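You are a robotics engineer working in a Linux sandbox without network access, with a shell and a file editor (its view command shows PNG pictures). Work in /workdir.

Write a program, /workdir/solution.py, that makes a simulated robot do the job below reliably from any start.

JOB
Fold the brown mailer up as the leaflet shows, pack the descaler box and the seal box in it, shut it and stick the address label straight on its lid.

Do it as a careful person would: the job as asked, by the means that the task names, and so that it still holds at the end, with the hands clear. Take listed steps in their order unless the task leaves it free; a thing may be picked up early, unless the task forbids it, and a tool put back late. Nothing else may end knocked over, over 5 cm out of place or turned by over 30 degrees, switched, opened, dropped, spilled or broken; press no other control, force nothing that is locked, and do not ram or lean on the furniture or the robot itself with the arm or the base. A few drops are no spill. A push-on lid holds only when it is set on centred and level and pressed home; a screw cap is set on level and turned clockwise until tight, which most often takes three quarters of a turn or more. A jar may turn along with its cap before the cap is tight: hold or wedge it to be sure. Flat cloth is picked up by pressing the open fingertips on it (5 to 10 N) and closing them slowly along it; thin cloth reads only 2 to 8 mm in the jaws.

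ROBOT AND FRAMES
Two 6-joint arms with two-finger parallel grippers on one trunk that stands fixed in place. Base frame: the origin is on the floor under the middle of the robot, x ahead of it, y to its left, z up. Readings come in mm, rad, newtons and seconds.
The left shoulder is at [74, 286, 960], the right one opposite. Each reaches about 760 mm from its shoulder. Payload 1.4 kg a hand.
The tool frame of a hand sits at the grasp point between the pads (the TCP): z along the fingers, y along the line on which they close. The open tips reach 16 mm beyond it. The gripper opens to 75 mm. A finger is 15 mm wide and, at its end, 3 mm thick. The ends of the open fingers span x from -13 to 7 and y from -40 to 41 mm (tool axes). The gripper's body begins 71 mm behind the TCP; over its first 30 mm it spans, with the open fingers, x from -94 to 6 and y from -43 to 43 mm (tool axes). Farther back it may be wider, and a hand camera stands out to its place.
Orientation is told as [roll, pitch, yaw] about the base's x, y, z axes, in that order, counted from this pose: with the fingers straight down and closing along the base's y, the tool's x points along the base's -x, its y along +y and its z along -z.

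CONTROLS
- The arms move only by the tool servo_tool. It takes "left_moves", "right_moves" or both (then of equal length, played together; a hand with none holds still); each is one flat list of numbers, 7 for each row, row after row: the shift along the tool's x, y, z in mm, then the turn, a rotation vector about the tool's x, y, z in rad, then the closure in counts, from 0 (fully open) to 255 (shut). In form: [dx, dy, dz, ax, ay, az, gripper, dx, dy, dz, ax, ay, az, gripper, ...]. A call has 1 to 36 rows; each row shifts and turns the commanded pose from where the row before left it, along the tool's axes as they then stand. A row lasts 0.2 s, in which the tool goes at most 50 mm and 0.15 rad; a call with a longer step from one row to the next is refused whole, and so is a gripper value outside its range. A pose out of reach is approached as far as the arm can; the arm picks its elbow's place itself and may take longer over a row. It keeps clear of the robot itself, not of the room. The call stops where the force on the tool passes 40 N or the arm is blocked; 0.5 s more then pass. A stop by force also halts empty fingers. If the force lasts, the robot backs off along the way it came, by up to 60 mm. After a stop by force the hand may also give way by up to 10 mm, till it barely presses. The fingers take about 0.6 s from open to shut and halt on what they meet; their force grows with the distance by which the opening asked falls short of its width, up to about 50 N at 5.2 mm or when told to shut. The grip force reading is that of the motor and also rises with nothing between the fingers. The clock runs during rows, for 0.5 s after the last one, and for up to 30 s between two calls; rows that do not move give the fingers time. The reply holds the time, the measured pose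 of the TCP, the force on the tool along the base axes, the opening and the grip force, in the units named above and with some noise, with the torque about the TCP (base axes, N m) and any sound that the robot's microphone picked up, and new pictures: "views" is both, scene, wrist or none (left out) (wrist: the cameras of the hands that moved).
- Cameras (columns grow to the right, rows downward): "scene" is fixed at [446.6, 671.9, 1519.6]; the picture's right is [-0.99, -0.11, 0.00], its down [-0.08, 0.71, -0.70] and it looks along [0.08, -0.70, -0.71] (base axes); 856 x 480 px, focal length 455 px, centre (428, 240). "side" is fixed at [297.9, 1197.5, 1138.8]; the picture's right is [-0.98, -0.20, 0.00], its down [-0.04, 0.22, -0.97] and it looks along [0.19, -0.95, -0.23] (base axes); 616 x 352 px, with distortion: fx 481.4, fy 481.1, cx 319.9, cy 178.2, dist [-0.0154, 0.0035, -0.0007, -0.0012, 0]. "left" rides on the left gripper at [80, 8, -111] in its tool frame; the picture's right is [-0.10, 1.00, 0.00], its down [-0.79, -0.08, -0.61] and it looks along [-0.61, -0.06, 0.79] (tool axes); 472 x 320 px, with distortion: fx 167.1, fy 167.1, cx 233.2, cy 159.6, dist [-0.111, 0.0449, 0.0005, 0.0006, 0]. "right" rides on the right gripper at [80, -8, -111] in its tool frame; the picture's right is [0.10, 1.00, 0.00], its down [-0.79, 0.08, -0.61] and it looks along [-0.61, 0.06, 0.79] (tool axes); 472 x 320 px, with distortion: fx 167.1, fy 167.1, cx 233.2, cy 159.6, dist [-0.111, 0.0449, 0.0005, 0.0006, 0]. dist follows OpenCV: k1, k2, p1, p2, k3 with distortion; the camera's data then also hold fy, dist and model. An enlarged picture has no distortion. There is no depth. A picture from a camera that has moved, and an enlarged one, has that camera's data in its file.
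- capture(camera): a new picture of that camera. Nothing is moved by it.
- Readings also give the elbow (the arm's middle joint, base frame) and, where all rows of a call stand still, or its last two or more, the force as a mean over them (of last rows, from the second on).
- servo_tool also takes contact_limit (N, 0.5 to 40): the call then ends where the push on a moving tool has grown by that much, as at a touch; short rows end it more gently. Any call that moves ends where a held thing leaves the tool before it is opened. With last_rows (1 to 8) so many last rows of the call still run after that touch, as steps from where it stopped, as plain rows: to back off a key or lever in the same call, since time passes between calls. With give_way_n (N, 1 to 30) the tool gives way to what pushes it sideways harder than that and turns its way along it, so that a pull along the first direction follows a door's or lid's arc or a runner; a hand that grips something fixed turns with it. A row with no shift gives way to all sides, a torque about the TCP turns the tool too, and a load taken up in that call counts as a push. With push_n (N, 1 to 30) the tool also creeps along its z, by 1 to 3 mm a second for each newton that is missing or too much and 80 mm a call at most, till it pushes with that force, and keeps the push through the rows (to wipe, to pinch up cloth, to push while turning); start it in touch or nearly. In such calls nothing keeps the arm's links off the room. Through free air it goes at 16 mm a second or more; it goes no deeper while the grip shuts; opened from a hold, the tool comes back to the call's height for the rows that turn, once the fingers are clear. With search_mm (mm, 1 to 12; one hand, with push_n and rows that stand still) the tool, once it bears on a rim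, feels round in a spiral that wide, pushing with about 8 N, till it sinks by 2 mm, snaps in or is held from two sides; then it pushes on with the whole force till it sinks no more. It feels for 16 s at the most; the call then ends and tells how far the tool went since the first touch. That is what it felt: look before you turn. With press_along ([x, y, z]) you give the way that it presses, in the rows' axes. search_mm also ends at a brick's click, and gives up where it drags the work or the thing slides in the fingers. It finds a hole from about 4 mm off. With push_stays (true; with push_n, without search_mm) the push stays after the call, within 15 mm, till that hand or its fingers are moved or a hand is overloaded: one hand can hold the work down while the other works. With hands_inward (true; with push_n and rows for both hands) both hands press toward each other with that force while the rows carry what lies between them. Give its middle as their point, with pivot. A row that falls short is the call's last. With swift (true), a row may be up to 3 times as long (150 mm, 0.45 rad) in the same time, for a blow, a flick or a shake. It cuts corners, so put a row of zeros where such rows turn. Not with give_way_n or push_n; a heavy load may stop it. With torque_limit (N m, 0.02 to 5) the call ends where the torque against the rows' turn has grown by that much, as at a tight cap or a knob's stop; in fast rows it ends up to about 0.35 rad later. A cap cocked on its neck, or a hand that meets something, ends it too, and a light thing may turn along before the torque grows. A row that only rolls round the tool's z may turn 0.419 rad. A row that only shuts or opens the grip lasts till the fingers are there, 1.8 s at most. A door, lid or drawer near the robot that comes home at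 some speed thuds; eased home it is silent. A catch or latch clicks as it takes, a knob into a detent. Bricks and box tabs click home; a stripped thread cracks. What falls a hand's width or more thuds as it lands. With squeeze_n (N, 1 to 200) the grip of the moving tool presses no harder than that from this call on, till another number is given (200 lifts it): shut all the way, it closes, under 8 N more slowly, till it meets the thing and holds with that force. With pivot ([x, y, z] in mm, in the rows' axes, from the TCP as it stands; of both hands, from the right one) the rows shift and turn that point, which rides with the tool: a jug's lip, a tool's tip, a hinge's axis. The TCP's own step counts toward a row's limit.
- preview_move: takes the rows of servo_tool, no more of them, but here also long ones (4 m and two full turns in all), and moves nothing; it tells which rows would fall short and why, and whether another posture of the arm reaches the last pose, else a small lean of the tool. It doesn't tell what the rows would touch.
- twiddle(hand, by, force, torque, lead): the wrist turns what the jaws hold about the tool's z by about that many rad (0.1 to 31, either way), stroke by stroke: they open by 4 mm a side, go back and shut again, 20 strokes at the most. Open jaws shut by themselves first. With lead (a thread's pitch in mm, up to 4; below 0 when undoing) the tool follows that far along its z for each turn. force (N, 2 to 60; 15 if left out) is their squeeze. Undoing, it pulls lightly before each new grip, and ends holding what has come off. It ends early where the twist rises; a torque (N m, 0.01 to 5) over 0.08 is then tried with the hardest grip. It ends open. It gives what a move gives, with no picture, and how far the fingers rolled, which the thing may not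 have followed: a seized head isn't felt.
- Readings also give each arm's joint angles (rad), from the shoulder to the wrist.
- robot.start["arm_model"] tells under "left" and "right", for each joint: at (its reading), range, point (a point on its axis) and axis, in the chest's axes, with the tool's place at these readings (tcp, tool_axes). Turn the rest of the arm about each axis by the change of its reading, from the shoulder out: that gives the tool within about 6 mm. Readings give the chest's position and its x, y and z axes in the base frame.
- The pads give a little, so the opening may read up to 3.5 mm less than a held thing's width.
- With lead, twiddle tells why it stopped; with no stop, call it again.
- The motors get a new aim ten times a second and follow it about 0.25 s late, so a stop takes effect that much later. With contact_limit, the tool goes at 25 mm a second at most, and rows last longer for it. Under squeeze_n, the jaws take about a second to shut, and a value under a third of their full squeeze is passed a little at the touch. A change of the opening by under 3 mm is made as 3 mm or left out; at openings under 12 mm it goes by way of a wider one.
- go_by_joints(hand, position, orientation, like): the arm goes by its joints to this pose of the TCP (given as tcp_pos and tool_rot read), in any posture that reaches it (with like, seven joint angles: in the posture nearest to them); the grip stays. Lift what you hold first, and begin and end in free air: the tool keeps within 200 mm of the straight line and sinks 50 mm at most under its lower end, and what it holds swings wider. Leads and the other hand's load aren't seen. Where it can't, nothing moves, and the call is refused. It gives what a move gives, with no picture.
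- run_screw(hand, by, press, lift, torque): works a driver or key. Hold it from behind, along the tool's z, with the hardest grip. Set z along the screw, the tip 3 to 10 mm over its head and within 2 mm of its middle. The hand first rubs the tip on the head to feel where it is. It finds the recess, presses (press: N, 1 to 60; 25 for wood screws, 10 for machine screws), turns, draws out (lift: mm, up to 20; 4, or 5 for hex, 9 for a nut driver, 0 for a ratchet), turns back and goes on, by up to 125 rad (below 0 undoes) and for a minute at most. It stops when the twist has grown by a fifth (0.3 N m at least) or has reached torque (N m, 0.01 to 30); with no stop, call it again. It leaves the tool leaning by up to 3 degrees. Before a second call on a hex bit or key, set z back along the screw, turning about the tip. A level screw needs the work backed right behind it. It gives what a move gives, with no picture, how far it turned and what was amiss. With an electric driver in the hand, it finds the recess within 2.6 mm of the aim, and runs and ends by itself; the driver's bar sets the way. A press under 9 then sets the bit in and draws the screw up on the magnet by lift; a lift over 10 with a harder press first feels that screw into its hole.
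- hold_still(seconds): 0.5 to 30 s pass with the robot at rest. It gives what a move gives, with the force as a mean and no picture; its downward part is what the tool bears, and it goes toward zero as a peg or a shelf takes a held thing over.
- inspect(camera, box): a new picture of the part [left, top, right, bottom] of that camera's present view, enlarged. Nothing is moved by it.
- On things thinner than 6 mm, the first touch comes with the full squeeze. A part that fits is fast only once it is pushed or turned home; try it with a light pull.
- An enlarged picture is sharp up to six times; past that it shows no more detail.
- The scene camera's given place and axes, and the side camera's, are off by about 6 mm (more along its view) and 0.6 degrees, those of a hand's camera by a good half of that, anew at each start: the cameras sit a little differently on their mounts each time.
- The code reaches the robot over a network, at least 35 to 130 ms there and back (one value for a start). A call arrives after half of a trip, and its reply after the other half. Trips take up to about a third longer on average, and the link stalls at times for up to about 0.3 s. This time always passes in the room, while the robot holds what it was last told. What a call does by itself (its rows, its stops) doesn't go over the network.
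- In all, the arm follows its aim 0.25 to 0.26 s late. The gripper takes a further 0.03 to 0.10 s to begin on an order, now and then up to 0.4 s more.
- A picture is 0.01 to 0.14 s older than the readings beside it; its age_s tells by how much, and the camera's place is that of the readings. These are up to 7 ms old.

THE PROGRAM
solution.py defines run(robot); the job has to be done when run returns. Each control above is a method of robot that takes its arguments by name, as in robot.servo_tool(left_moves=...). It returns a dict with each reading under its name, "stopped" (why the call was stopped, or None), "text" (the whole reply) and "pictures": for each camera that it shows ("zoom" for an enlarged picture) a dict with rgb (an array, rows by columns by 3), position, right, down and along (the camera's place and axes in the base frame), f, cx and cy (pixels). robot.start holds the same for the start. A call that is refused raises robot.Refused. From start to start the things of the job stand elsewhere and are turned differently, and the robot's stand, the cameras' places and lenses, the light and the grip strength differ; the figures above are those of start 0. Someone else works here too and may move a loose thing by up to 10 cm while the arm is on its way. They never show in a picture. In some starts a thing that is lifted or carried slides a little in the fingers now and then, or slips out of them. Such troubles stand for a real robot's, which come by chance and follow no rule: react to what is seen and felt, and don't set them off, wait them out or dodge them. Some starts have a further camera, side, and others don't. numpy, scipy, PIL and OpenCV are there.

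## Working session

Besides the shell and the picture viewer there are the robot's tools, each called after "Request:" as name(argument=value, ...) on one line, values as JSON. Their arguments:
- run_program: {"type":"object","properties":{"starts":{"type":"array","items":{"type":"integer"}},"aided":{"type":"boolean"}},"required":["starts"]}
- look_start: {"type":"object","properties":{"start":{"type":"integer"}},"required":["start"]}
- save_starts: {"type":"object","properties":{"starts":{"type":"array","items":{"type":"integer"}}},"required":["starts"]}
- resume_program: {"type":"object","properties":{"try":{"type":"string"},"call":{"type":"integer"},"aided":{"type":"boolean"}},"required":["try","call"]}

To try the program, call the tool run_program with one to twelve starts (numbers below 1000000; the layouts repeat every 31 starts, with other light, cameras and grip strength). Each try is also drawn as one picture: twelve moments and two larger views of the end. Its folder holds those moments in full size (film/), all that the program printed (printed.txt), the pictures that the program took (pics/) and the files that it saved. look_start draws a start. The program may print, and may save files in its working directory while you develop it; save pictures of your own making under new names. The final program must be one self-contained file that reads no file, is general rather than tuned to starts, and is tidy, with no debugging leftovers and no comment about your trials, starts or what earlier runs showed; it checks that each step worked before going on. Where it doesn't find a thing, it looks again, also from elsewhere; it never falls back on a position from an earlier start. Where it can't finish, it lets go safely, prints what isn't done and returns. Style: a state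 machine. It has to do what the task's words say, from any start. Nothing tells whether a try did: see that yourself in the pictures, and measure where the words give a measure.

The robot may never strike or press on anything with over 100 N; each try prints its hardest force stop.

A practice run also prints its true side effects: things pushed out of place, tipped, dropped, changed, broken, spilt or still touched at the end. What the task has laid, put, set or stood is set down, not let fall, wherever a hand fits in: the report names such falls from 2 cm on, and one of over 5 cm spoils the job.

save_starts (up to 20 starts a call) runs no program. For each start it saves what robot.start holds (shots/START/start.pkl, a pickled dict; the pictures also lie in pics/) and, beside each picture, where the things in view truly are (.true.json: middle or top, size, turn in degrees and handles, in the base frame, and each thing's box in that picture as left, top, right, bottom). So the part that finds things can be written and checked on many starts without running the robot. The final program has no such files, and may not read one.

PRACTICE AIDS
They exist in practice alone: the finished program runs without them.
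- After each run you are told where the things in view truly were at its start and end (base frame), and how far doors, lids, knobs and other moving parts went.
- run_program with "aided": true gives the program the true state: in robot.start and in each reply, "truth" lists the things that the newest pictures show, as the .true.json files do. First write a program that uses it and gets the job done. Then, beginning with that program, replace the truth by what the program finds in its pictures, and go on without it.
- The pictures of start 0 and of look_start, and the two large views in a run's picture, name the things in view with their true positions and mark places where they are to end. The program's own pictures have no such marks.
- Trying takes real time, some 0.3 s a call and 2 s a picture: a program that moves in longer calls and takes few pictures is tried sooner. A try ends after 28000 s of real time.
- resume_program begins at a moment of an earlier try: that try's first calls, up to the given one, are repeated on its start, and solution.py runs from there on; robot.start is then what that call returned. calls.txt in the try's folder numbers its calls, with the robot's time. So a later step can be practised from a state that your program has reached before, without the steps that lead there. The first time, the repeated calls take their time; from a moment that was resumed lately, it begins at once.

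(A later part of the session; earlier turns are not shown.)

```bash
cd /workdir && cat src/folding.py
```

```text
from skills import *

# ---------------------------------------------------------------- folding and shutting the mailer

TURNING_SPOT, WALL_SPOT = Frame(395, 280, 0), Frame(410, 235, 10)
ROLLING_SPOT, LEFT_SIDE_SPOT = Frame(388, 250, -78), Frame(410, 225, -84)
HOLD_DOWN, EAR_IS_IN = 15.0, 25.0
PALM = vec(6, 0, -67)
EAR_KNOTS = (-36, 40, 100, 150)
EAR_STROKES = {  # where a right ear is touched; at each knot, the fingers' lean along u and v and where their flat side faces
    "back": ((141, 96), ((-54, 20, 276), (-47, 25, 268), (-46, 42, 233), (-54, 55, 214))),
    "front": ((136, -98), ((-46, 3, 249), (-46, 12, 249), (-46, 45, 249), (-62, 30, 249))),
}
ROLL = (  # the inner and the outer fingertip, and the force, each outward and upward
    ((180, 88), (207, 72), (0, 0)), ((150, 105), (187, 77), (-1, 0)), ((105, 120), (150, 73), (-1.5, 0)),
    ((63, 108), (116, 55), (-2, -1.5)), ((45, 85), (99, 40), (-2, -3)), ((42, 64), (99, 38), (-1, -2.5)),
    ((48, 40), (99, 30), (-1, -2)), ((54, 20), (99, 20), (-1, -2)), ((56, 8), (99, 9), (-1, -2)))
ROLL_ANEW = (((125, 98), (162, 36), (0, 0)), ((100, 102), (135, 42), (-1, 0)), ((65, 100), (108, 42), (-2, -1))) + ROLL[4:]


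class Folding(Skills):
    def __init__(self, robot):
        super().__init__(robot)
        self.clicks_before, self.fixtures = {}, []

    def find_blank(self):
        """Looks for the flat mailer with the scene camera, and failing that with a hand's."""
        self.park("left", "right")
        for side, spot in ((None, None), ("left", (430, 200)), ("right", (430, 0)), ("left", (400, 350))):
            view = self.lookout(side, vec(*spot, TABLE), 400) if side else self.eyes.scene_view()
            place, score = find_blank(view.camera)
            self.park("left", "right")
            if score > 0.45:
                self.mailer = Mailer(place)
                return
        raise Trouble("the flat mailer was not found")

    def slide_blank(self, target):
        self.pin("left", self.mailer.place(0, 0, CARD), tool_axes(-Z, -X), force=6)
        self.drag("left", target.origin)
        self.lift_off("left")

    def turn_blank(self, yaw, spot, way):
        """The right hand pins the middle of the floor and the left one pushes a spot of the blank's edge round it."""
        hands, place = self.hands, self.mailer.place
        outward = unit((place.origin - SHOULDER["right"]) * [1, 1, 0])
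        self.pin("right", place(0, 0, CARD), tool_axes(1.1 * outward - Z, np.cross(outward, Z)), force=6)

        def on_edge(frame, off=0.0, force=0.0):
            point, push = frame(spot - off * way), frame.axes @ way
            away = (point - SHOULDER["left"]) * [1, 1, 0]
            axes = tool_axes(unit(away) * np.clip((np.linalg.norm(away) - 380) / 350, 0, 1) - Z, -away)
            goal = touching(point, axes, -Z, force=3)
            return goal.shifted(-push * (push @ axes @ (touching(point, axes, push).at - goal.at)), force=goal.force + force * push)

        self.pin("left", on_edge(place, 10).point, on_edge(place, 10).axes, force=3)
        frames = [Frame(*place.origin[:2], angle) for angle in np.linspace(place.yaw, yaw, 2 + int(abs(yaw - place.yaw) / 8))]
        hands.move(speed=80, left=[on_edge(frame, force=3) for frame in frames])
        hands.settle("left", pressed=[Z], within=3)
        self.show("turned", "left", "right")
        self.lift_off("left")
        self.lift_off("right")
        self.mailer.place = frames[-1]

    def wall_pusher(self, panel, across, radius, lean, gap=0.0):
        """The goals in which a fingertip pushes a wall over; its lean and its distance from the crease go by the angle."""
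        def pushing(angle, force=0.0, off=0.0):
            spot = across, PANELS[panel][2][1] * (HALF_DEPTH + radius(angle))
            goal = self.pushing(panel, spot, self.mailer.place.axes @ lean(angle), angle, gap, off, -Z if gap else None)
            return goal.but(force=force * unit(goal.force)) if force else goal

        return pushing

    def crush(self, force, rest):
        """Presses a folded-over wall down till the left fingertip has sunk to a share of its height."""
        arm, heights = self.hands["left"], []
        for share in (0.55, 0.8, 0.95) + (1,) * 13:
            self.hands.press(dwell=2, left=share * force)
            heights.append(arm.point(arm.goal.at)[2] - TABLE - CARD)
            self.show(f"press {share} {self.mailer.place.local(arm.point(arm.goal.at)).round()}", "left")
            if heights[-1] < rest * heights[0]:
                break

    def raise_back_wall(self):
        """Lifts the lid's edge, slips a finger under it up to the back wall, and presses that wall over toward the floor."""
        hands, place = self.hands, self.mailer.place
        self.swing("left", Goal(place(0, FLAP_EDGE + 30, 110), place.axes @ leaning(0, -5, -U), OPEN))
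        self.pin("right", place(0, 2, CARD), place.axes @ leaning(33, 28, -U), force=9)
        hands.move(right=hands["right"].goal.but(force=place.axes @ vec(0, 1.5, -11)))
        if self.mailer.point("flap", 0, FLAP_EDGE)[2] < TABLE + 25:
            self.scoop("left", "back", (0, FLAP_EDGE), place.axes @ leaning(0, -5, -U), 44, 4.5, curl=0.04)
            self.mailer.angles.update(lid=12)
            self.look({"flap": 10, "lid": 15, "back": 5})
        if self.mailer.point("flap", 0, FLAP_EDGE)[2] < TABLE + 9:
            raise Trouble("the lid was not lifted off the table")
        place = self.mailer.place

        def wedge(radius, degrees, askew, lean, force=(0, 0, 0)):
            along, up = polar(degrees)
            return Goal(place(0, HALF_DEPTH + radius * along, radius * up), place.axes @ about(Z, askew) @ leaning(0, -lean, -U), force=place.axes @ force)

        hands.move(left=[wedge(280, 30, 20, 20), wedge(265, 6, 25, 42), wedge(255, 2, 25, 45), wedge(205, 3, 22, 50),
                         wedge(185, 20, 18, 52), wedge(165, 48, 10, 55)])
        hands.move(speed=100, left=[wedge(110, 38, 5, 58), wedge(82, 12, 0, 58)])
        hands.settle("left", within=2)
        hands.move(speed=60, left=[wedge(70, 3, 0, 58, (0, 0, -1)), wedge(50, 3, 0, 58, (0, -2, -1))])
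        pushing = self.wall_pusher("back", 0, lambda angle: np.interp(angle, (100, 130), (52, 60)),
                                   lambda angle: leaning(0, -np.interp(angle, (110, 135, 150), (58, 46, 22)), -U))
        for angle, force in ((20, 4), (45, 4), (75, 4), (100, 5), (120, 7), (135, 9)):
            hands.track("left", [pushing(angle, force)])
            self.show(f"push {angle}", "left")
        hands.press(left=place.axes @ vec(0, -2.5, -9))
        self.lift_off("right", place.axes @ vec(-20, -130, 70))
        self.park("right")
        self.show("unpinned", "left")
        hands.move(left=hands["left"].goal.but(axes=pushing(150).axes))
        self.crush(place.axes @ vec(0, -7.5, -30), 0.47)
        hands.move(speed=100, left=[pushing(150, 10), pushing(135, 3)] + [pushing(angle, off=2) for angle in (115, 90, 70)])
        self.lift_off("left", place.axes @ vec(0, 75, 0))
        self.mailer.angles.update({"back": 90, "lid": -10, "left back ear": -36, "right back ear": -36})
        self.mailer.place = place.moved(*-25 * place.axes[:2, 1], 0)
        self.look({"back": 20, "lid": 15, "flap": 10}, 20)

    def wedge_front_wall(self):
        """The left hand tips the mailer by its lid, so that a right finger gets under the front wall."""
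        hands, place = self.hands, self.mailer.place
        axes, flap = place.axes, self.mailer.poses()["flap"][0]
        grip = self.mailer.gripping("flap", (0, 268), 0.5 * U, 50)
        self.swing("left", grip.shifted(75 * flap[:, 1]))
        hands.settle("left", within=2)
        hands.move(left=grip)
        self.close_on("left", grip, squeeze=25)
        shift = vec(0, 295 - place.origin[1], 0)
        self.mailer.place = place = place.moved(*shift[:2], 0)
        down = grip.shifted(shift, gap=0)
        hands.move(speed=80, left=[grip.shifted(10 * Z, gap=0), down.turned(place(-120, 0, 0), about(axes[:, 1], -10)).shifted(6 * Z)])
        hands.settle("left", within=3)
        self.show("lifted", "left")

        def wedge(v):
            return touching(place(-24, v, 1), axes @ leaning(8, 58, -U), -Z, OPEN)

        self.swing("right", wedge(-145).shifted(70 * Z))
        hands.move(right=wedge(-142).shifted(2 * Z))
        hands.settle("right", within=2)
        hands.move(speed=60, right=wedge(-108).but(force=axes @ vec(0, 1, -1)))
        self.show("under", "right")
        hands.move(speed=60, left=down)
        hands["left"].holding = False
        hands.move(dwell=3, left=down.but(gap=50))
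        hands.move(left=down.shifted(70 * flap[:, 1], gap=50))
        self.look({"front": 10, "back": 5, "lid": 5}, 15)

    def pin_floor(self):
        if not self.hands["left"].goal.force.any():
            place = self.mailer.place
            self.pin("left", place(28, 13, CARD), place.axes @ leaning(0, 4, -U), force=18, above=150)
            self.show("pinned", "left", "right")

    def lift_front_wall(self):
        """With the floor pinned, the right finger's pad lifts the front wall by its edge, and its tip then pushes it past upright."""
        hands, place = self.hands, self.mailer.place
        self.pin_floor()
        pushing = self.wall_pusher("front", -24, lambda angle: 50,
                                   lambda angle: leaning(np.interp(angle, (40, 120), (8, 32)), np.interp(angle, (60, 100), (38, 58)), -U), OPEN)
        for angle, lean in ((26, 56), (42, 46), (58, 36)):
            goal = pushing(angle, 3.4 + angle / 60).but(axes=place.axes @ leaning(8 + angle / 12, lean, -U))
            edge = self.mailer.folded({"front": angle}).point("front", -24, -LID_HINGE, 0)
            hands.track("right", [goal.but(point=edge, at=vec(0, np.sign(goal.at[1]) * OPEN / 2, 1))])
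            self.show(f"lift {angle}", "right")
        for angle in (74, 88, 102):
            hands.track("right", [pushing(angle, 3.6 + angle / 60)])
            self.show(f"lift {angle}", "right")
        hands["right"].trim = np.zeros(6)
        rest = pushing(50, off=3).but(axes=pushing(102).axes)
        hands.move(right=[pushing(75, 2).but(axes=rest.axes), rest, rest.shifted(-50 * rest.axes[:, 2])])
        self.mailer.angles["front"] = 50
        self.look({"front": 20}, 6)

    def overfold_front_wall(self):
        """With the floor pinned, the shut right fingers push the front wall so far over that it springs back to nearly upright."""
        hands, start = self.hands, self.mailer.angles["front"]
        self.pin_floor()
        pushing = self.wall_pusher("front", -24, lambda angle: 53,
                                   lambda angle: leaning(np.interp(angle, (40, 120), (8, 32)), np.interp(angle, (70, 130), (58, 45)), -U))
        ready = pushing(start, off=7)
        behind = ready.shifted(-45 * ready.axes[:, 2])
        if self.parked("right"):
            self.swing("right", behind.shifted(40 * Z))
        hands.move(dwell=2, right=behind)
        hands.settle("right", within=3, tries=2)
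        hands.move(right=ready)
        hands.settle("right", within=2)
        self.show("again", "right")
        for angle, force in ((70, 2), (90, 4), (110, 5.5), (128, 6.5), (138, 8)):
            hands.track("right", [pushing(angle, force)])
            self.show(f"push {angle}", "right")
        hands["right"].trim = np.zeros(6)
        hands.move(speed=80, right=[pushing(128, 3)] + [pushing(angle, off=2) for angle in (110, 90, 72, 60)])
        self.lift_off("right", self.mailer.place.axes @ vec(-20, -40, 90))
        self.lift_off("left", 110 * Z)
        self.mailer.angles.update({"front": 73, "left front ear": -3, "right front ear": -3})
        self.look({"front": 20, "back": 6, "lid": 8}, 12)

    def close_on(self, side, goal, least=1.2, squeeze=40):
        self.hands.move(dwell=5, options={"squeeze_n": squeeze}, **{side: goal.but(gap=0)})
        if self.hands[side].gap < least:
            raise Trouble(f"the {side} hand closed on nothing")
        self.hands[side].holding = True

    def take_over(self, side, grip, way, least, spot):
        """A hand comes down along a wall and closes on it; the hand that held the mailer till then lets go."""
        self.swing(side, grip.shifted(1.6 * way))
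        self.hands.move(speed=100, **{side: grip.shifted(way)})
        self.hands.settle(side, within=1.5)
        self.hands.move(speed=80, **{side: grip})
        self.hands.settle(side, within=1.5)
        self.close_on(side, grip, least)
        self.release()
        self.note_hold(side, spot)

    def hold_front(self, across, skew):
        """The left hand takes the front wall, unless it holds the mailer already, and sets that wall upright."""
        if self.held and self.held[0] == "left":
            return
        mailer, spot = self.mailer, vec(across, -HALF_DEPTH, 0)
        grip = mailer.gripping("front", (across, -103), skew * U, 36)
        self.take_over("left", grip, -50 * mailer.poses()["front"][0][:, 1], 1.2, spot)
        turn = about(mailer.place.axes[:, 0], mailer.angles["front"] - 90)
        self.hands.move(speed=60, left=grip.turned(mailer.point("front", *spot[:2]), turn, gap=0))
        mailer.angles["front"] = 90
        self.note_hold("left", spot)

    def hold_side(self, side):
        """A hand takes the rolled wall on its side, unless it holds the mailer already."""
        if not (self.held and self.held[0] == side):
            place, spot = self.mailer.place, SIGN[side] * 95 * U
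            self.take_over(side, Goal(place(spot + vec(0, -10, 25)), place.axes @ leaning(0, 36, -V), 34), 55 * Z, 6, spot)

    def carry(self, target, press=HOLD_DOWN, helped=False, within=20.0):
        """The hand that holds the mailer sets it in a place, unless it lies there, and presses it on the table; the other may go along."""
        hands, place, side = self.hands, self.mailer.place, self.held[0]
        goals = {side: hands[side].goal.but(force=(0, 0, 0))}
        if helped:
            goals[OTHER[side]] = hands[OTHER[side]].goal
        shift, turn = target.origin - place.origin, target.yaw - place.yaw
        if self.lies_at(target, within) and abs(turn) < within / 4:
            return hands.move(speed=60, **{side: goals[side].but(force=-press * Z)})
        places = [place.moved(*shift[:2] * t, turn * t).raised(5) for t in np.linspace(0, 1, 2 + int(abs(turn) / 15))]
        self.mailer.place = target
        hands.move(speed=100, turn=30, **{hand: [goal.carried(place, there) for there in places] for hand, goal in goals.items()})
        hands.settle(side, within=1.5)
        goals[side] = goals[side].but(force=-press * Z)
        hands.move(speed=40, **{hand: goal.carried(place, target) for hand, goal in goals.items()})
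        self.show("set down", side)

    def fold_ears(self, side):
        self.look({"back": 5, "lid": 5, f"{side} back ear": 8, f"{side} front ear": 8})
        for wall in ("back", "front"):
< truncated lines 260-325 >
..._edge(14, 60)]})
        self.show("on edge", side, holder)
        hands.move(speed=60, **{side: on_edge(30, 60), holder: down})
        for angle, gap in ((30, 60), (45, 50), (60, 40), (68, 30)):
            hands.track(side, [on_edge(angle, gap)])
            self.show(f"scooped {angle}", side, holder)

        def pulling(outer, rolled, gap=0.0, force=0.0):
            state = folded(outer, rolled)
            return state.gripping(inner, (214 * s, -8), skew, gap).but(force=force * state.poses()[f"{side} outer"][0][:, 2])

        self.follow()
        hands.track(side, [pulling(5, 57, 26)])
        hands.settle(side, within=2)
        self.show("round", side)
        self.close_on(side, pulling(5, 57))
        self.show("gripped", side)
        hands[side].trim = np.zeros(6)
        hands.move(speed=60, **{side: [pulling(20, 48, force=1.5), pulling(35, 38, force=2)]})
        self.show("pulled", side, holder)
        if target:
            self.carry(target, helped=True)
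            self.show("carried", side, holder)
        for outer, rolled in ((55, 25), (75, 12), (88, 2), (96, -4)):
            self.follow()
            hands.move(speed=60, **{side: pulling(outer, rolled, force=1.5 + outer / 60)})
            turn = folded(outer, rolled).poses()[f"{side} outer"][0]
            hands[side].correct([turn[:, 0], turn[:, 1]], gain=0.6)
            self.show(f"outer {outer}", side, holder)
        hands[side].trim = np.zeros(6)
        hands.move(speed=80, **{side: [pulling(75, 12, force=1), pulling(55, 25)]})
        hands[side].holding = False
        hands.move(dwell=2, **{side: pulling(55, 25, 40)})
        hands.move(**{side: pulling(55, 25, 40).shifted(50 * Z)})
        self.mailer = folded(45, 20)
        self.look({f"{side} outer": 20, f"{side} rim": 10, "back": 5})

    def stand_back_wall(self, side):
        """Turns the back wall quite upright by its folded ear, which would else hold the side's rim up."""
        hands, place = self.hands, self.mailer.place
        grip = Goal(place(SIGN[side] * 99, 35, 45), place.axes @ leaning(0, 43, -V), 36)
        self.swing(side, grip.shifted(60 * Z))
        hands.move(**{side: grip.shifted(30 * Z)})
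        hands.settle(side, within=2)
        hands.move(speed=80, **{side: grip})
        hands.settle(side, within=2, tries=2)
        self.close_on(side, grip, -np.inf, 30)
        self.show("ear", side)
        drawn = grip.turned(place(0, HALF_DEPTH, 0), about(place.axes[:, 0], np.clip(96 - self.mailer.angles["back"], 7, 17)))
        hands.move(speed=40, dwell=2, **{side: drawn.shifted(-3 * SIGN[side] * place.axes[:, 0], gap=0, force=place.axes @ vec(0, -1.5, -1.5))})
        self.show("stood", side)
        self.let_go(side, 30, 70 * Z)
        self.mailer.angles["back"] = 90

    def straddling(self, side, inner, outer, force=(0, 0)):
        """The goal with the fingers across a side wall; each tip, and the force, is given outward and upward."""
        s, place = SIGN[side], self.mailer.place
        span = np.subtract(outer, inner)
        along, lean = (np.interp(inner[1], (8, 60), values) for values in ((11, 4), (36, 33)))
        axes = place.axes @ about(V, s * np.degrees(np.arctan2(-span[1], span[0]))) @ leaning(0, lean, -V)
        gap = np.linalg.norm(span)
        at = TIP - Y * gap / 2 * np.sign(axes[:, 1] @ place.axes[:, 0] * s)
        return Goal(place(s * inner[0], along, inner[1]), axes, gap, at, place.axes @ vec(s * force[0], 0, force[1]))

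    def roll_side(self, side):
        """One finger holds the outer wall up while the other rolls the inner wall over and down, and then draws it home."""
        hands, outward = self.hands, SIGN[side] * self.mailer.place.axes[:, 0]
        self.clicks_before.setdefault(side, hands.heard.count("click"))
        if self.mailer.angles[f"{side} rim"] + self.mailer.angles[f"{side} inner"] < 60:
            if self.mailer.angles["back"] < 88 or side == "right":
                self.stand_back_wall(side)
            start, path = self.straddling(side, (205, 80), (232, 67)), ROLL
        else:
            start, path = self.straddling(side, (150, 96), (185, 34)), ROLL_ANEW
        self.swing(side, start.shifted(60 * Z))
        hands.move(**{side: start})
        hands.settle(side, within=2)
        for inner, outer, force in path:
            hands.track(side, [self.straddling(side, inner, outer, force)], pressed=[outward] if outer[0] < 100 else ())
            self.show(f"roll {inner}", side)
        self.mailer.angles.update({f"{side} outer": 60, f"{side} rim": 55, f"{side} inner": 65})
        hands.settle(side, pressed=[outward], within=1.5, tries=2)
        self.show("low", side)
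        for inner in (65, 74, 82):
            hands.move(speed=40, dwell=1, options={"squeeze_n": 30}, **{side: self.straddling(side, (inner, 8), (99, 8 + (99 - inner) / 20), (-1, -1))})
            self.show(f"close {inner}", side)
        self.seat_tabs(side)
        self.mailer.angles.update({f"{side} {part}": 90 for part in ("outer", "rim", "inner", "front ear", "back ear")})
        self.look({"lid": 5, f"{side} outer": 20})
        if self.mailer.angles[f"{side} outer"] < 75:
            raise Trouble(f"the {side} wall has sprung open")
        self.mailer.angles[f"{side} outer"] = 90

    def seat_tabs(self, side):
        """A pinch at the wall's foot brings the tabs over their slots; they sink when it opens and the palm presses the rim."""
        hands, arm, s, place = self.hands, self.hands[side], SIGN[side], self.mailer.place
        pinch = self.straddling(side, (94, 8), (95, 8)).but(gap=0)
        hands.move(speed=60, dwell=4, options={"squeeze_n": 35}, **{side: pinch})
        self.mailer.place = place = place.moved(*(place.local(arm.point())[0] - s * 95.3) * place.axes[:2, 0], 0)
        self.note_hold(*self.held[:2])
        self.show(f"pinched {place.local(arm.point()).round()}", side, OTHER[side])
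        arm.trim = np.zeros(6)
        hands.move(dwell=2, **{side: pinch.but(point=arm.point(pinch.at), gap=16)})
        palm = Goal(place(s * 95.3, -40, WALL + 5), place.axes @ leaning(0, 46, -V), 16, PALM)
        hands.move(speed=60, **{side: palm})
        for gap, squeeze in ((0, 4), (10, 35), (9.2, 35), (0, 7), (8.4, 35), (10.8, 35), (0, 35)):
            hands.move(dwell=7, options={"squeeze_n": squeeze}, **{side: palm.but(gap=gap)})
            self.show(f"shut {gap} {squeeze} g{arm.gap}", side)
            for goal in (palm.but(force=-8 * Z, gap=gap), palm.but(force=-14 * Z, gap=gap), palm.but(force=-14 * Z)):
                if hands.heard.count("click") < self.clicks_before[side] + 2:
                    hands.move(speed=80, dwell=3, **{side: goal})
                    self.show(f"palm {goal.force[2]} g{arm.gap} {hands.heard.count('click')}", side)
            if hands.heard.count("click") >= self.clicks_before[side] + 2:
                self.lift_off(side, 6 * Z)
                return self.let_go(side, 30, 60 * Z)
            hands.move(speed=100, **{side: palm})
        raise Trouble(f"the {side} tabs did not click")

    def crease(self, side, holding, states, rest):
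        """Takes a free panel between the fingers, bends it through the states, and lets it go where it rests."""
        hands, grip = self.hands, holding(self.mailer, 0.0).but(gap=40, force=(0, 0, 0))
        self.swing(side, grip.shifted(-75 * grip.axes[:, 2]))
        hands.move(**{side: grip.shifted(-40 * grip.axes[:, 2])})
        hands.settle(side, within=2)
        hands.move(speed=80, **{side: grip})
        hands.settle(side, within=2, tries=2)
        self.close_on(side, grip)
        self.show("gripped", side)
        for share, state in enumerate(states, 1):
            hands.track(side, [holding(self.mailer.folded(state), share / len(states))])
            self.show(f"bend {list(state.values())}", side, OTHER[side])
        hands[side].trim = np.zeros(6)
        half = {name: (rest[name] + states[-1][name]) / 2 for name in rest}
        hands.move(speed=80, **{side: [holding(self.mailer.folded(state), share).but(force=(0, 0, 0)) for state, share in ((half, 0.8), (rest, 0.6))]})
        self.mailer.angles.update(rest)
        self.let_go(side, 34, -70 * hands[side].goal.axes[:, 2])

    def fold_wing(self, side):
        wing = f"{side} wing"
        self.look({"lid": 8, wing: 5})
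        if self.mailer.angles[wing] < 38:
            self.crease_wing(side)
        self.pinch_wing(side)
        self.look({"lid": 8, wing: 20})

    def crease_wing(self, side):
        s, wing = SIGN[side], f"{side} wing"

        def holding(state, share):
            return state.gripping(wing, (s * 131, 207), -0.7 * V, flat_side=-V)

        self.follow()
        self.crease(side, holding, [{wing: angle} for angle in (30, 60, 88, 110)], {wing: 55})

    def pinch_wing(self, side, most=168.0):
        """One finger sweeps a creased wing over while the other goes behind the lid; closing folds it nearly flat."""
        hands, s, wing, radius = self.hands, SIGN[side], f"{side} wing", 42
        start = self.mailer.angles[wing]

        def pinching(angle, off=0.0):
            lid = self.mailer.poses()["lid"][0]
            gap = radius * polar(max(angle, 90))[1] + np.interp(angle, (105, 145, most), (16, 3, 0))
            goal = self.pushing(wing, (s * (WING_HINGE + radius), 207), lid @ tool_axes(-s * U - 0.58 * V, s * U), angle, gap, off, lid[:, 2])
            return goal.but(force=np.interp(angle, (start, 110, 125, most), (0, 1.2, 1.2, 0.4)) * np.linalg.norm(goal.force) * -s * lid[:, 0])

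        self.follow()
        ready = pinching(start, 14)
        self.swing(side, ready.shifted(-70 * ready.axes[:, 2]))
        hands.move(**{side: ready.shifted(-30 * ready.axes[:, 2])})
        hands.settle(side, within=2)
        hands.move(speed=80, **{side: [ready, pinching(start)]})
        for angle in (start + 14, start + 28, 98, 112, 126, 140, 154):
            self.follow()
            hands.track(side, [pinching(angle)])
            self.show(f"sweep {angle:.0f}", side, OTHER[side])
        self.follow()
        hands.move(dwell=3, **{side: pinching(most)})
        self.show(f"pinched {hands[side].gap}", side, OTHER[side])
        hands[side].trim = np.zeros(6)
        clear = pinching(most).held_at(np.zeros(3)).shifted(26 * self.mailer.poses()["lid"][0][:, 2], gap=OPEN, force=(0, 0, 0))
        hands.move(speed=80, **{side: [pinching(145), pinching(125), clear]})
        hands.move(**{side: clear.shifted(-110 * clear.axes[:, 2])})
        self.mailer.angles[wing] = 0.54 * most

    def lean_lid(self):
        """The underside of the fingers bears on the lid's top edge and draws it forward, so that the wings enter."""
        hands, place = self.hands, self.mailer.place

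        def bearing(angle, off=0.0):
            state, axes = self.mailer.folded({"lid": angle}), place.axes @ leaning(0, max(48, angle), -V)
            lid = state.poses()["lid"][0]
            return Goal(state.point("lid", 0, FLAP_HINGE + 1.5, 0) - off * axes[:, 0], axes, 40, vec(7, 0, -2),
                        0 * Z if off else 1.3 * lid[:, 2] - 2.5 * lid[:, 1])

        start = self.mailer.angles["lid"]
        self.swing("left", bearing(start, 50))
        hands.move(left=bearing(start, 12))
        hands.settle("left", within=2)
        for angles in np.array_split(np.linspace(start, 56, 12), 4):
            hands.move(speed=60, left=[bearing(angle) for angle in angles])
            self.show(f"lean {angles[-1]:.0f}", "left")
        hands.move(speed=80, left=[bearing(45).but(force=(0, 0, 0)), bearing(30, 5), bearing(25, 50)])
        self.mailer.angles["lid"] = 30
        self.park("left")
        self.look({"lid": 15, "flap": 15})

    def tuck_lid(self):
        """With the right hand behind the box, one left finger folds the flap in while the other leads the lid down."""
        hands, place = self.hands, self.mailer.place
        stops = [touching(place(70, HALF_DEPTH + 13 + lean / 5, 0), place.axes @ leaning(steep, lean, -V), -Z)
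                 for lean in (0, 4, 8, 12, 16) for steep in (-42, -35, -49)]
        stop = max(stops, key=lambda stop: min(8, self.room("right", [stop, stop.shifted(70 * unit(Z - stop.axes[:, 2]))], self.fixtures)))
        self.pin("right", stop.point, stop.axes, force=9, above=70)
        self.show("backstop", "right")

        def straddling(lid, flap, lean, slack=0.0, back=0.0, down=0.0, off=0.0):
            state, axes = self.mailer.folded({"lid": lid, "flap": flap}), place.axes @ about(U, lean) @ leaning(18, 0, -U)
            backward = np.sign(axes[:, 1] @ place.axes[:, 1])
            spot, inward = state.point("flap", 34, FLAP_HINGE + 45, -off), state.poses()["lid"][0][:, 2]
            gap = min(OPEN, slack + backward * (state.point("lid", 0, FLAP_HINGE, 0) - spot) @ inward / (axes[:, 1] @ inward))
            return Goal(spot, axes, gap, TIP + vec(7, -backward * gap / 2, 0), place.axes @ vec(0, back, -down))

        def pressing(lid, lean, gap, force):
            state, axes = self.mailer.folded({"lid": lid}), place.axes @ about(U, lean) @ leaning(18, 0, -U)
            return Goal(state.point("lid", 34, FLAP_HINGE - 42, 0), axes, gap, TIP + vec(7, gap / 2 * np.sign(axes[:, 1] @ place.axes[:, 1]), 0), -force * Z)

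        lid, flap = self.mailer.angles["lid"], self.mailer.angles["flap"]
        ready = straddling(lid, flap, 8, OPEN, off=8)
        self.swing("left", ready.shifted(40 * Z))
        hands.move(left=ready)
        hands.settle("left", within=2)
        for state in ((lid + 9, flap + 10, 4, OPEN, 0.3, 0.7), (42, 78, 0, 20, 1.3, 1.6), (46, 92, 3, 10, 2.2, 2), (48, 106, 10, 5, 2.8, 2), (50, 118, 18, 3, 3, 1.8),
                      (58, 118, 26, 2, 2.4, 1.8), (66, 116, 33, 2, 2, 1.8)):
            hands.track("left", [straddling(*state)], speed=40)
            self.show(f"tuck {state[0]:.0f} {state[1]:.0f}", "left", "right")
        for state in ((69, 15, 52, 2), (72, 10, OPEN, 2), (82, 10, OPEN, 2.5), (90, 10, OPEN, 3), (90, 10, OPEN, 6), (90, 10, OPEN, 10)):
            hands.move(speed=40, dwell=1, left=pressing(*state))
            self.show(f"pressed {state}", "left")
        self.lift_off("left", 110 * Z)
        self.lift_off("right")
        self.mailer.angles.update(lid=90, flap=90)
        self.park("left", "right")
        self.look({"lid": 25}, 12)
        if self.mailer.angles["lid"] < 82:
            self.mailer.angles["flap"] = 60
            self.look({"lid": 15, "flap": 25})

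    def crease_flap(self, side):
        def holding(state, share):
            goal = state.gripping("flap", (0, 288), -SIGN[side] * np.tan(np.radians(62 - 10 * share)) * U)
            return goal.but(force=-2 * state.poses()["lid"][0][:, 2])

        self.look({"lid": 8, "flap": 5})
        states = [{"lid": lid, "flap": flap} for lid, flap in ((-18, 35), (-32, 70), (-40, 96), (-44, 116))]
        self.crease(side, holding, states, {"lid": -15, "flap": 55})
        self.look({"lid": 10, "flap": 20})
```

```bash
cd /workdir && sed -n 256,328p src/folding.py
```

```text
    def fold_ears(self, side):
        self.look({"back": 5, "lid": 5, f"{side} back ear": 8, f"{side} front ear": 8})
        for wall in ("back", "front"):
            if self.mailer.angles[f"{side} {wall} ear"] < EAR_IS_IN:
                self.fold_ear(side, wall)

    def ears_are_in(self, side):
        """An ear that still stands out shows against the table; one that is in hardly shows at all."""
        ears = f"{side} back ear", f"{side} front ear"
        self.look({"back": 8, "lid": 4, **dict.fromkeys(ears, 45)})
        folded = [ear for ear in ears if self.mailer.angles[ear] > EAR_IS_IN]
        self.mailer.angles.update(dict.fromkeys(folded, 83))
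        return len(folded) == 2

    def fold_ear(self, side, wall, most=150):
        """Sweeps an ear round with the closed fingertips, so far that it springs back to about square."""
        hands, s, ear = self.hands, SIGN[side], f"{side} {wall} ear"
        (u, v), leans = EAR_STROKES[wall]

        def pushing(angle, off=0.0):
            along_u, along_v, facing = (np.interp(angle, EAR_KNOTS, values) for values in zip(*leans))
            axes = self.mailer.place.axes @ leaning(s * along_u, along_v, vec(*polar(facing), 0) * [s, 1, 1])
            return self.pushing(ear, (s * u, v - (angle - 60) / 20 * (wall == "back")), axes, angle, off=off)

        self.follow()
        start = self.mailer.angles[ear]
        ready = pushing(start, 14)
        self.swing(side, ready.shifted(-70 * ready.axes[:, 2] + 15 * Z))
        hands.move(speed=100, **{side: ready.shifted(-35 * ready.axes[:, 2])})
        hands.settle(side, within=2)
        hands.move(speed=100, **{side: ready})
        self.show("ready", side)
        for angles in np.array_split(np.linspace(start, most, 14), 5):
            self.follow()
            hands.move(speed=70, **{side: [pushing(angle) for angle in angles]})
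            hands[side].correct(gain=0.5)
            self.show(f"ear {angles[-1]:.0f}", side)
        hands.settle(side, within=1.5, tries=2)
        self.show("most", side)
        hands.move(speed=80, **{side: [pushing(angle, 2) for angle in (most - 15, 105, 85)]})
        self.lift_off(side, -70 * hands[side].goal.axes[:, 2])
        self.mailer.angles[ear] = 0.54 * most

    def raise_side(self, side, target=None):
        """Scoops up a side's inner wall, grips it, and draws the outer wall up by it while the mailer slides to the target."""
        hands, holder, s = self.hands, OTHER[side], SIGN[side]
        self.follow()
        down, place, skew, inner = hands[holder].goal, self.mailer.place, 0.65 * V, f"{side} inner"

        def folded(outer, rolled):
            return self.mailer.folded({f"{side} outer": outer, f"{side} rim": rolled / 2, inner: rolled / 2})

        outward, axes = s * place.axes[:, 0], folded(8, 54).gripping(inner, (0, 0), skew).axes

        def on_edge(angle, gap, off=0.0):
            along, up = polar(angle)
            force = min(1.6, angle / 15) * (along * Z - up * outward) - 1.5 * along * (along * outward + up * Z)
            return Goal(place(s * (164 + (66 + off) * along), -8, 14 - 4 * up + 66 * up), axes, gap,
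                        vec(0, np.sign(axes[:, 1] @ outward) * gap / 2, 6), 0 * Z if off else force)

        self.swing(side, on_edge(0, 60, 14).shifted(60 * Z))
        rolled = self.mailer.angles[f"{holder} outer"] > 45
        lifted = place.raised(8, vec(-s * (HALF_WIDTH if rolled else SIDE_EDGE), 0, 0), about(V, -(2.2 if rolled else 1.5) * s))
        hands.move(speed=80, **{side: on_edge(0, 60, 14), holder: down.carried(place, lifted, force=Z)})
        hands.settle(side, within=2)
        self.show("beside", side, holder)
        hands.move(speed=40, **{side: on_edge(0, 60, -5)})
        hands[side].correct([Z], gain=0.5)
        hands.move(speed=40, **{side: [on_edge(4, 60, -5), on_edge(14, 60)]})
        self.show("on edge", side, holder)
        hands.move(speed=60, **{side: on_edge(30, 60), holder: down})
        for angle, gap in ((30, 60), (45, 50), (60, 40), (68, 30)):
```

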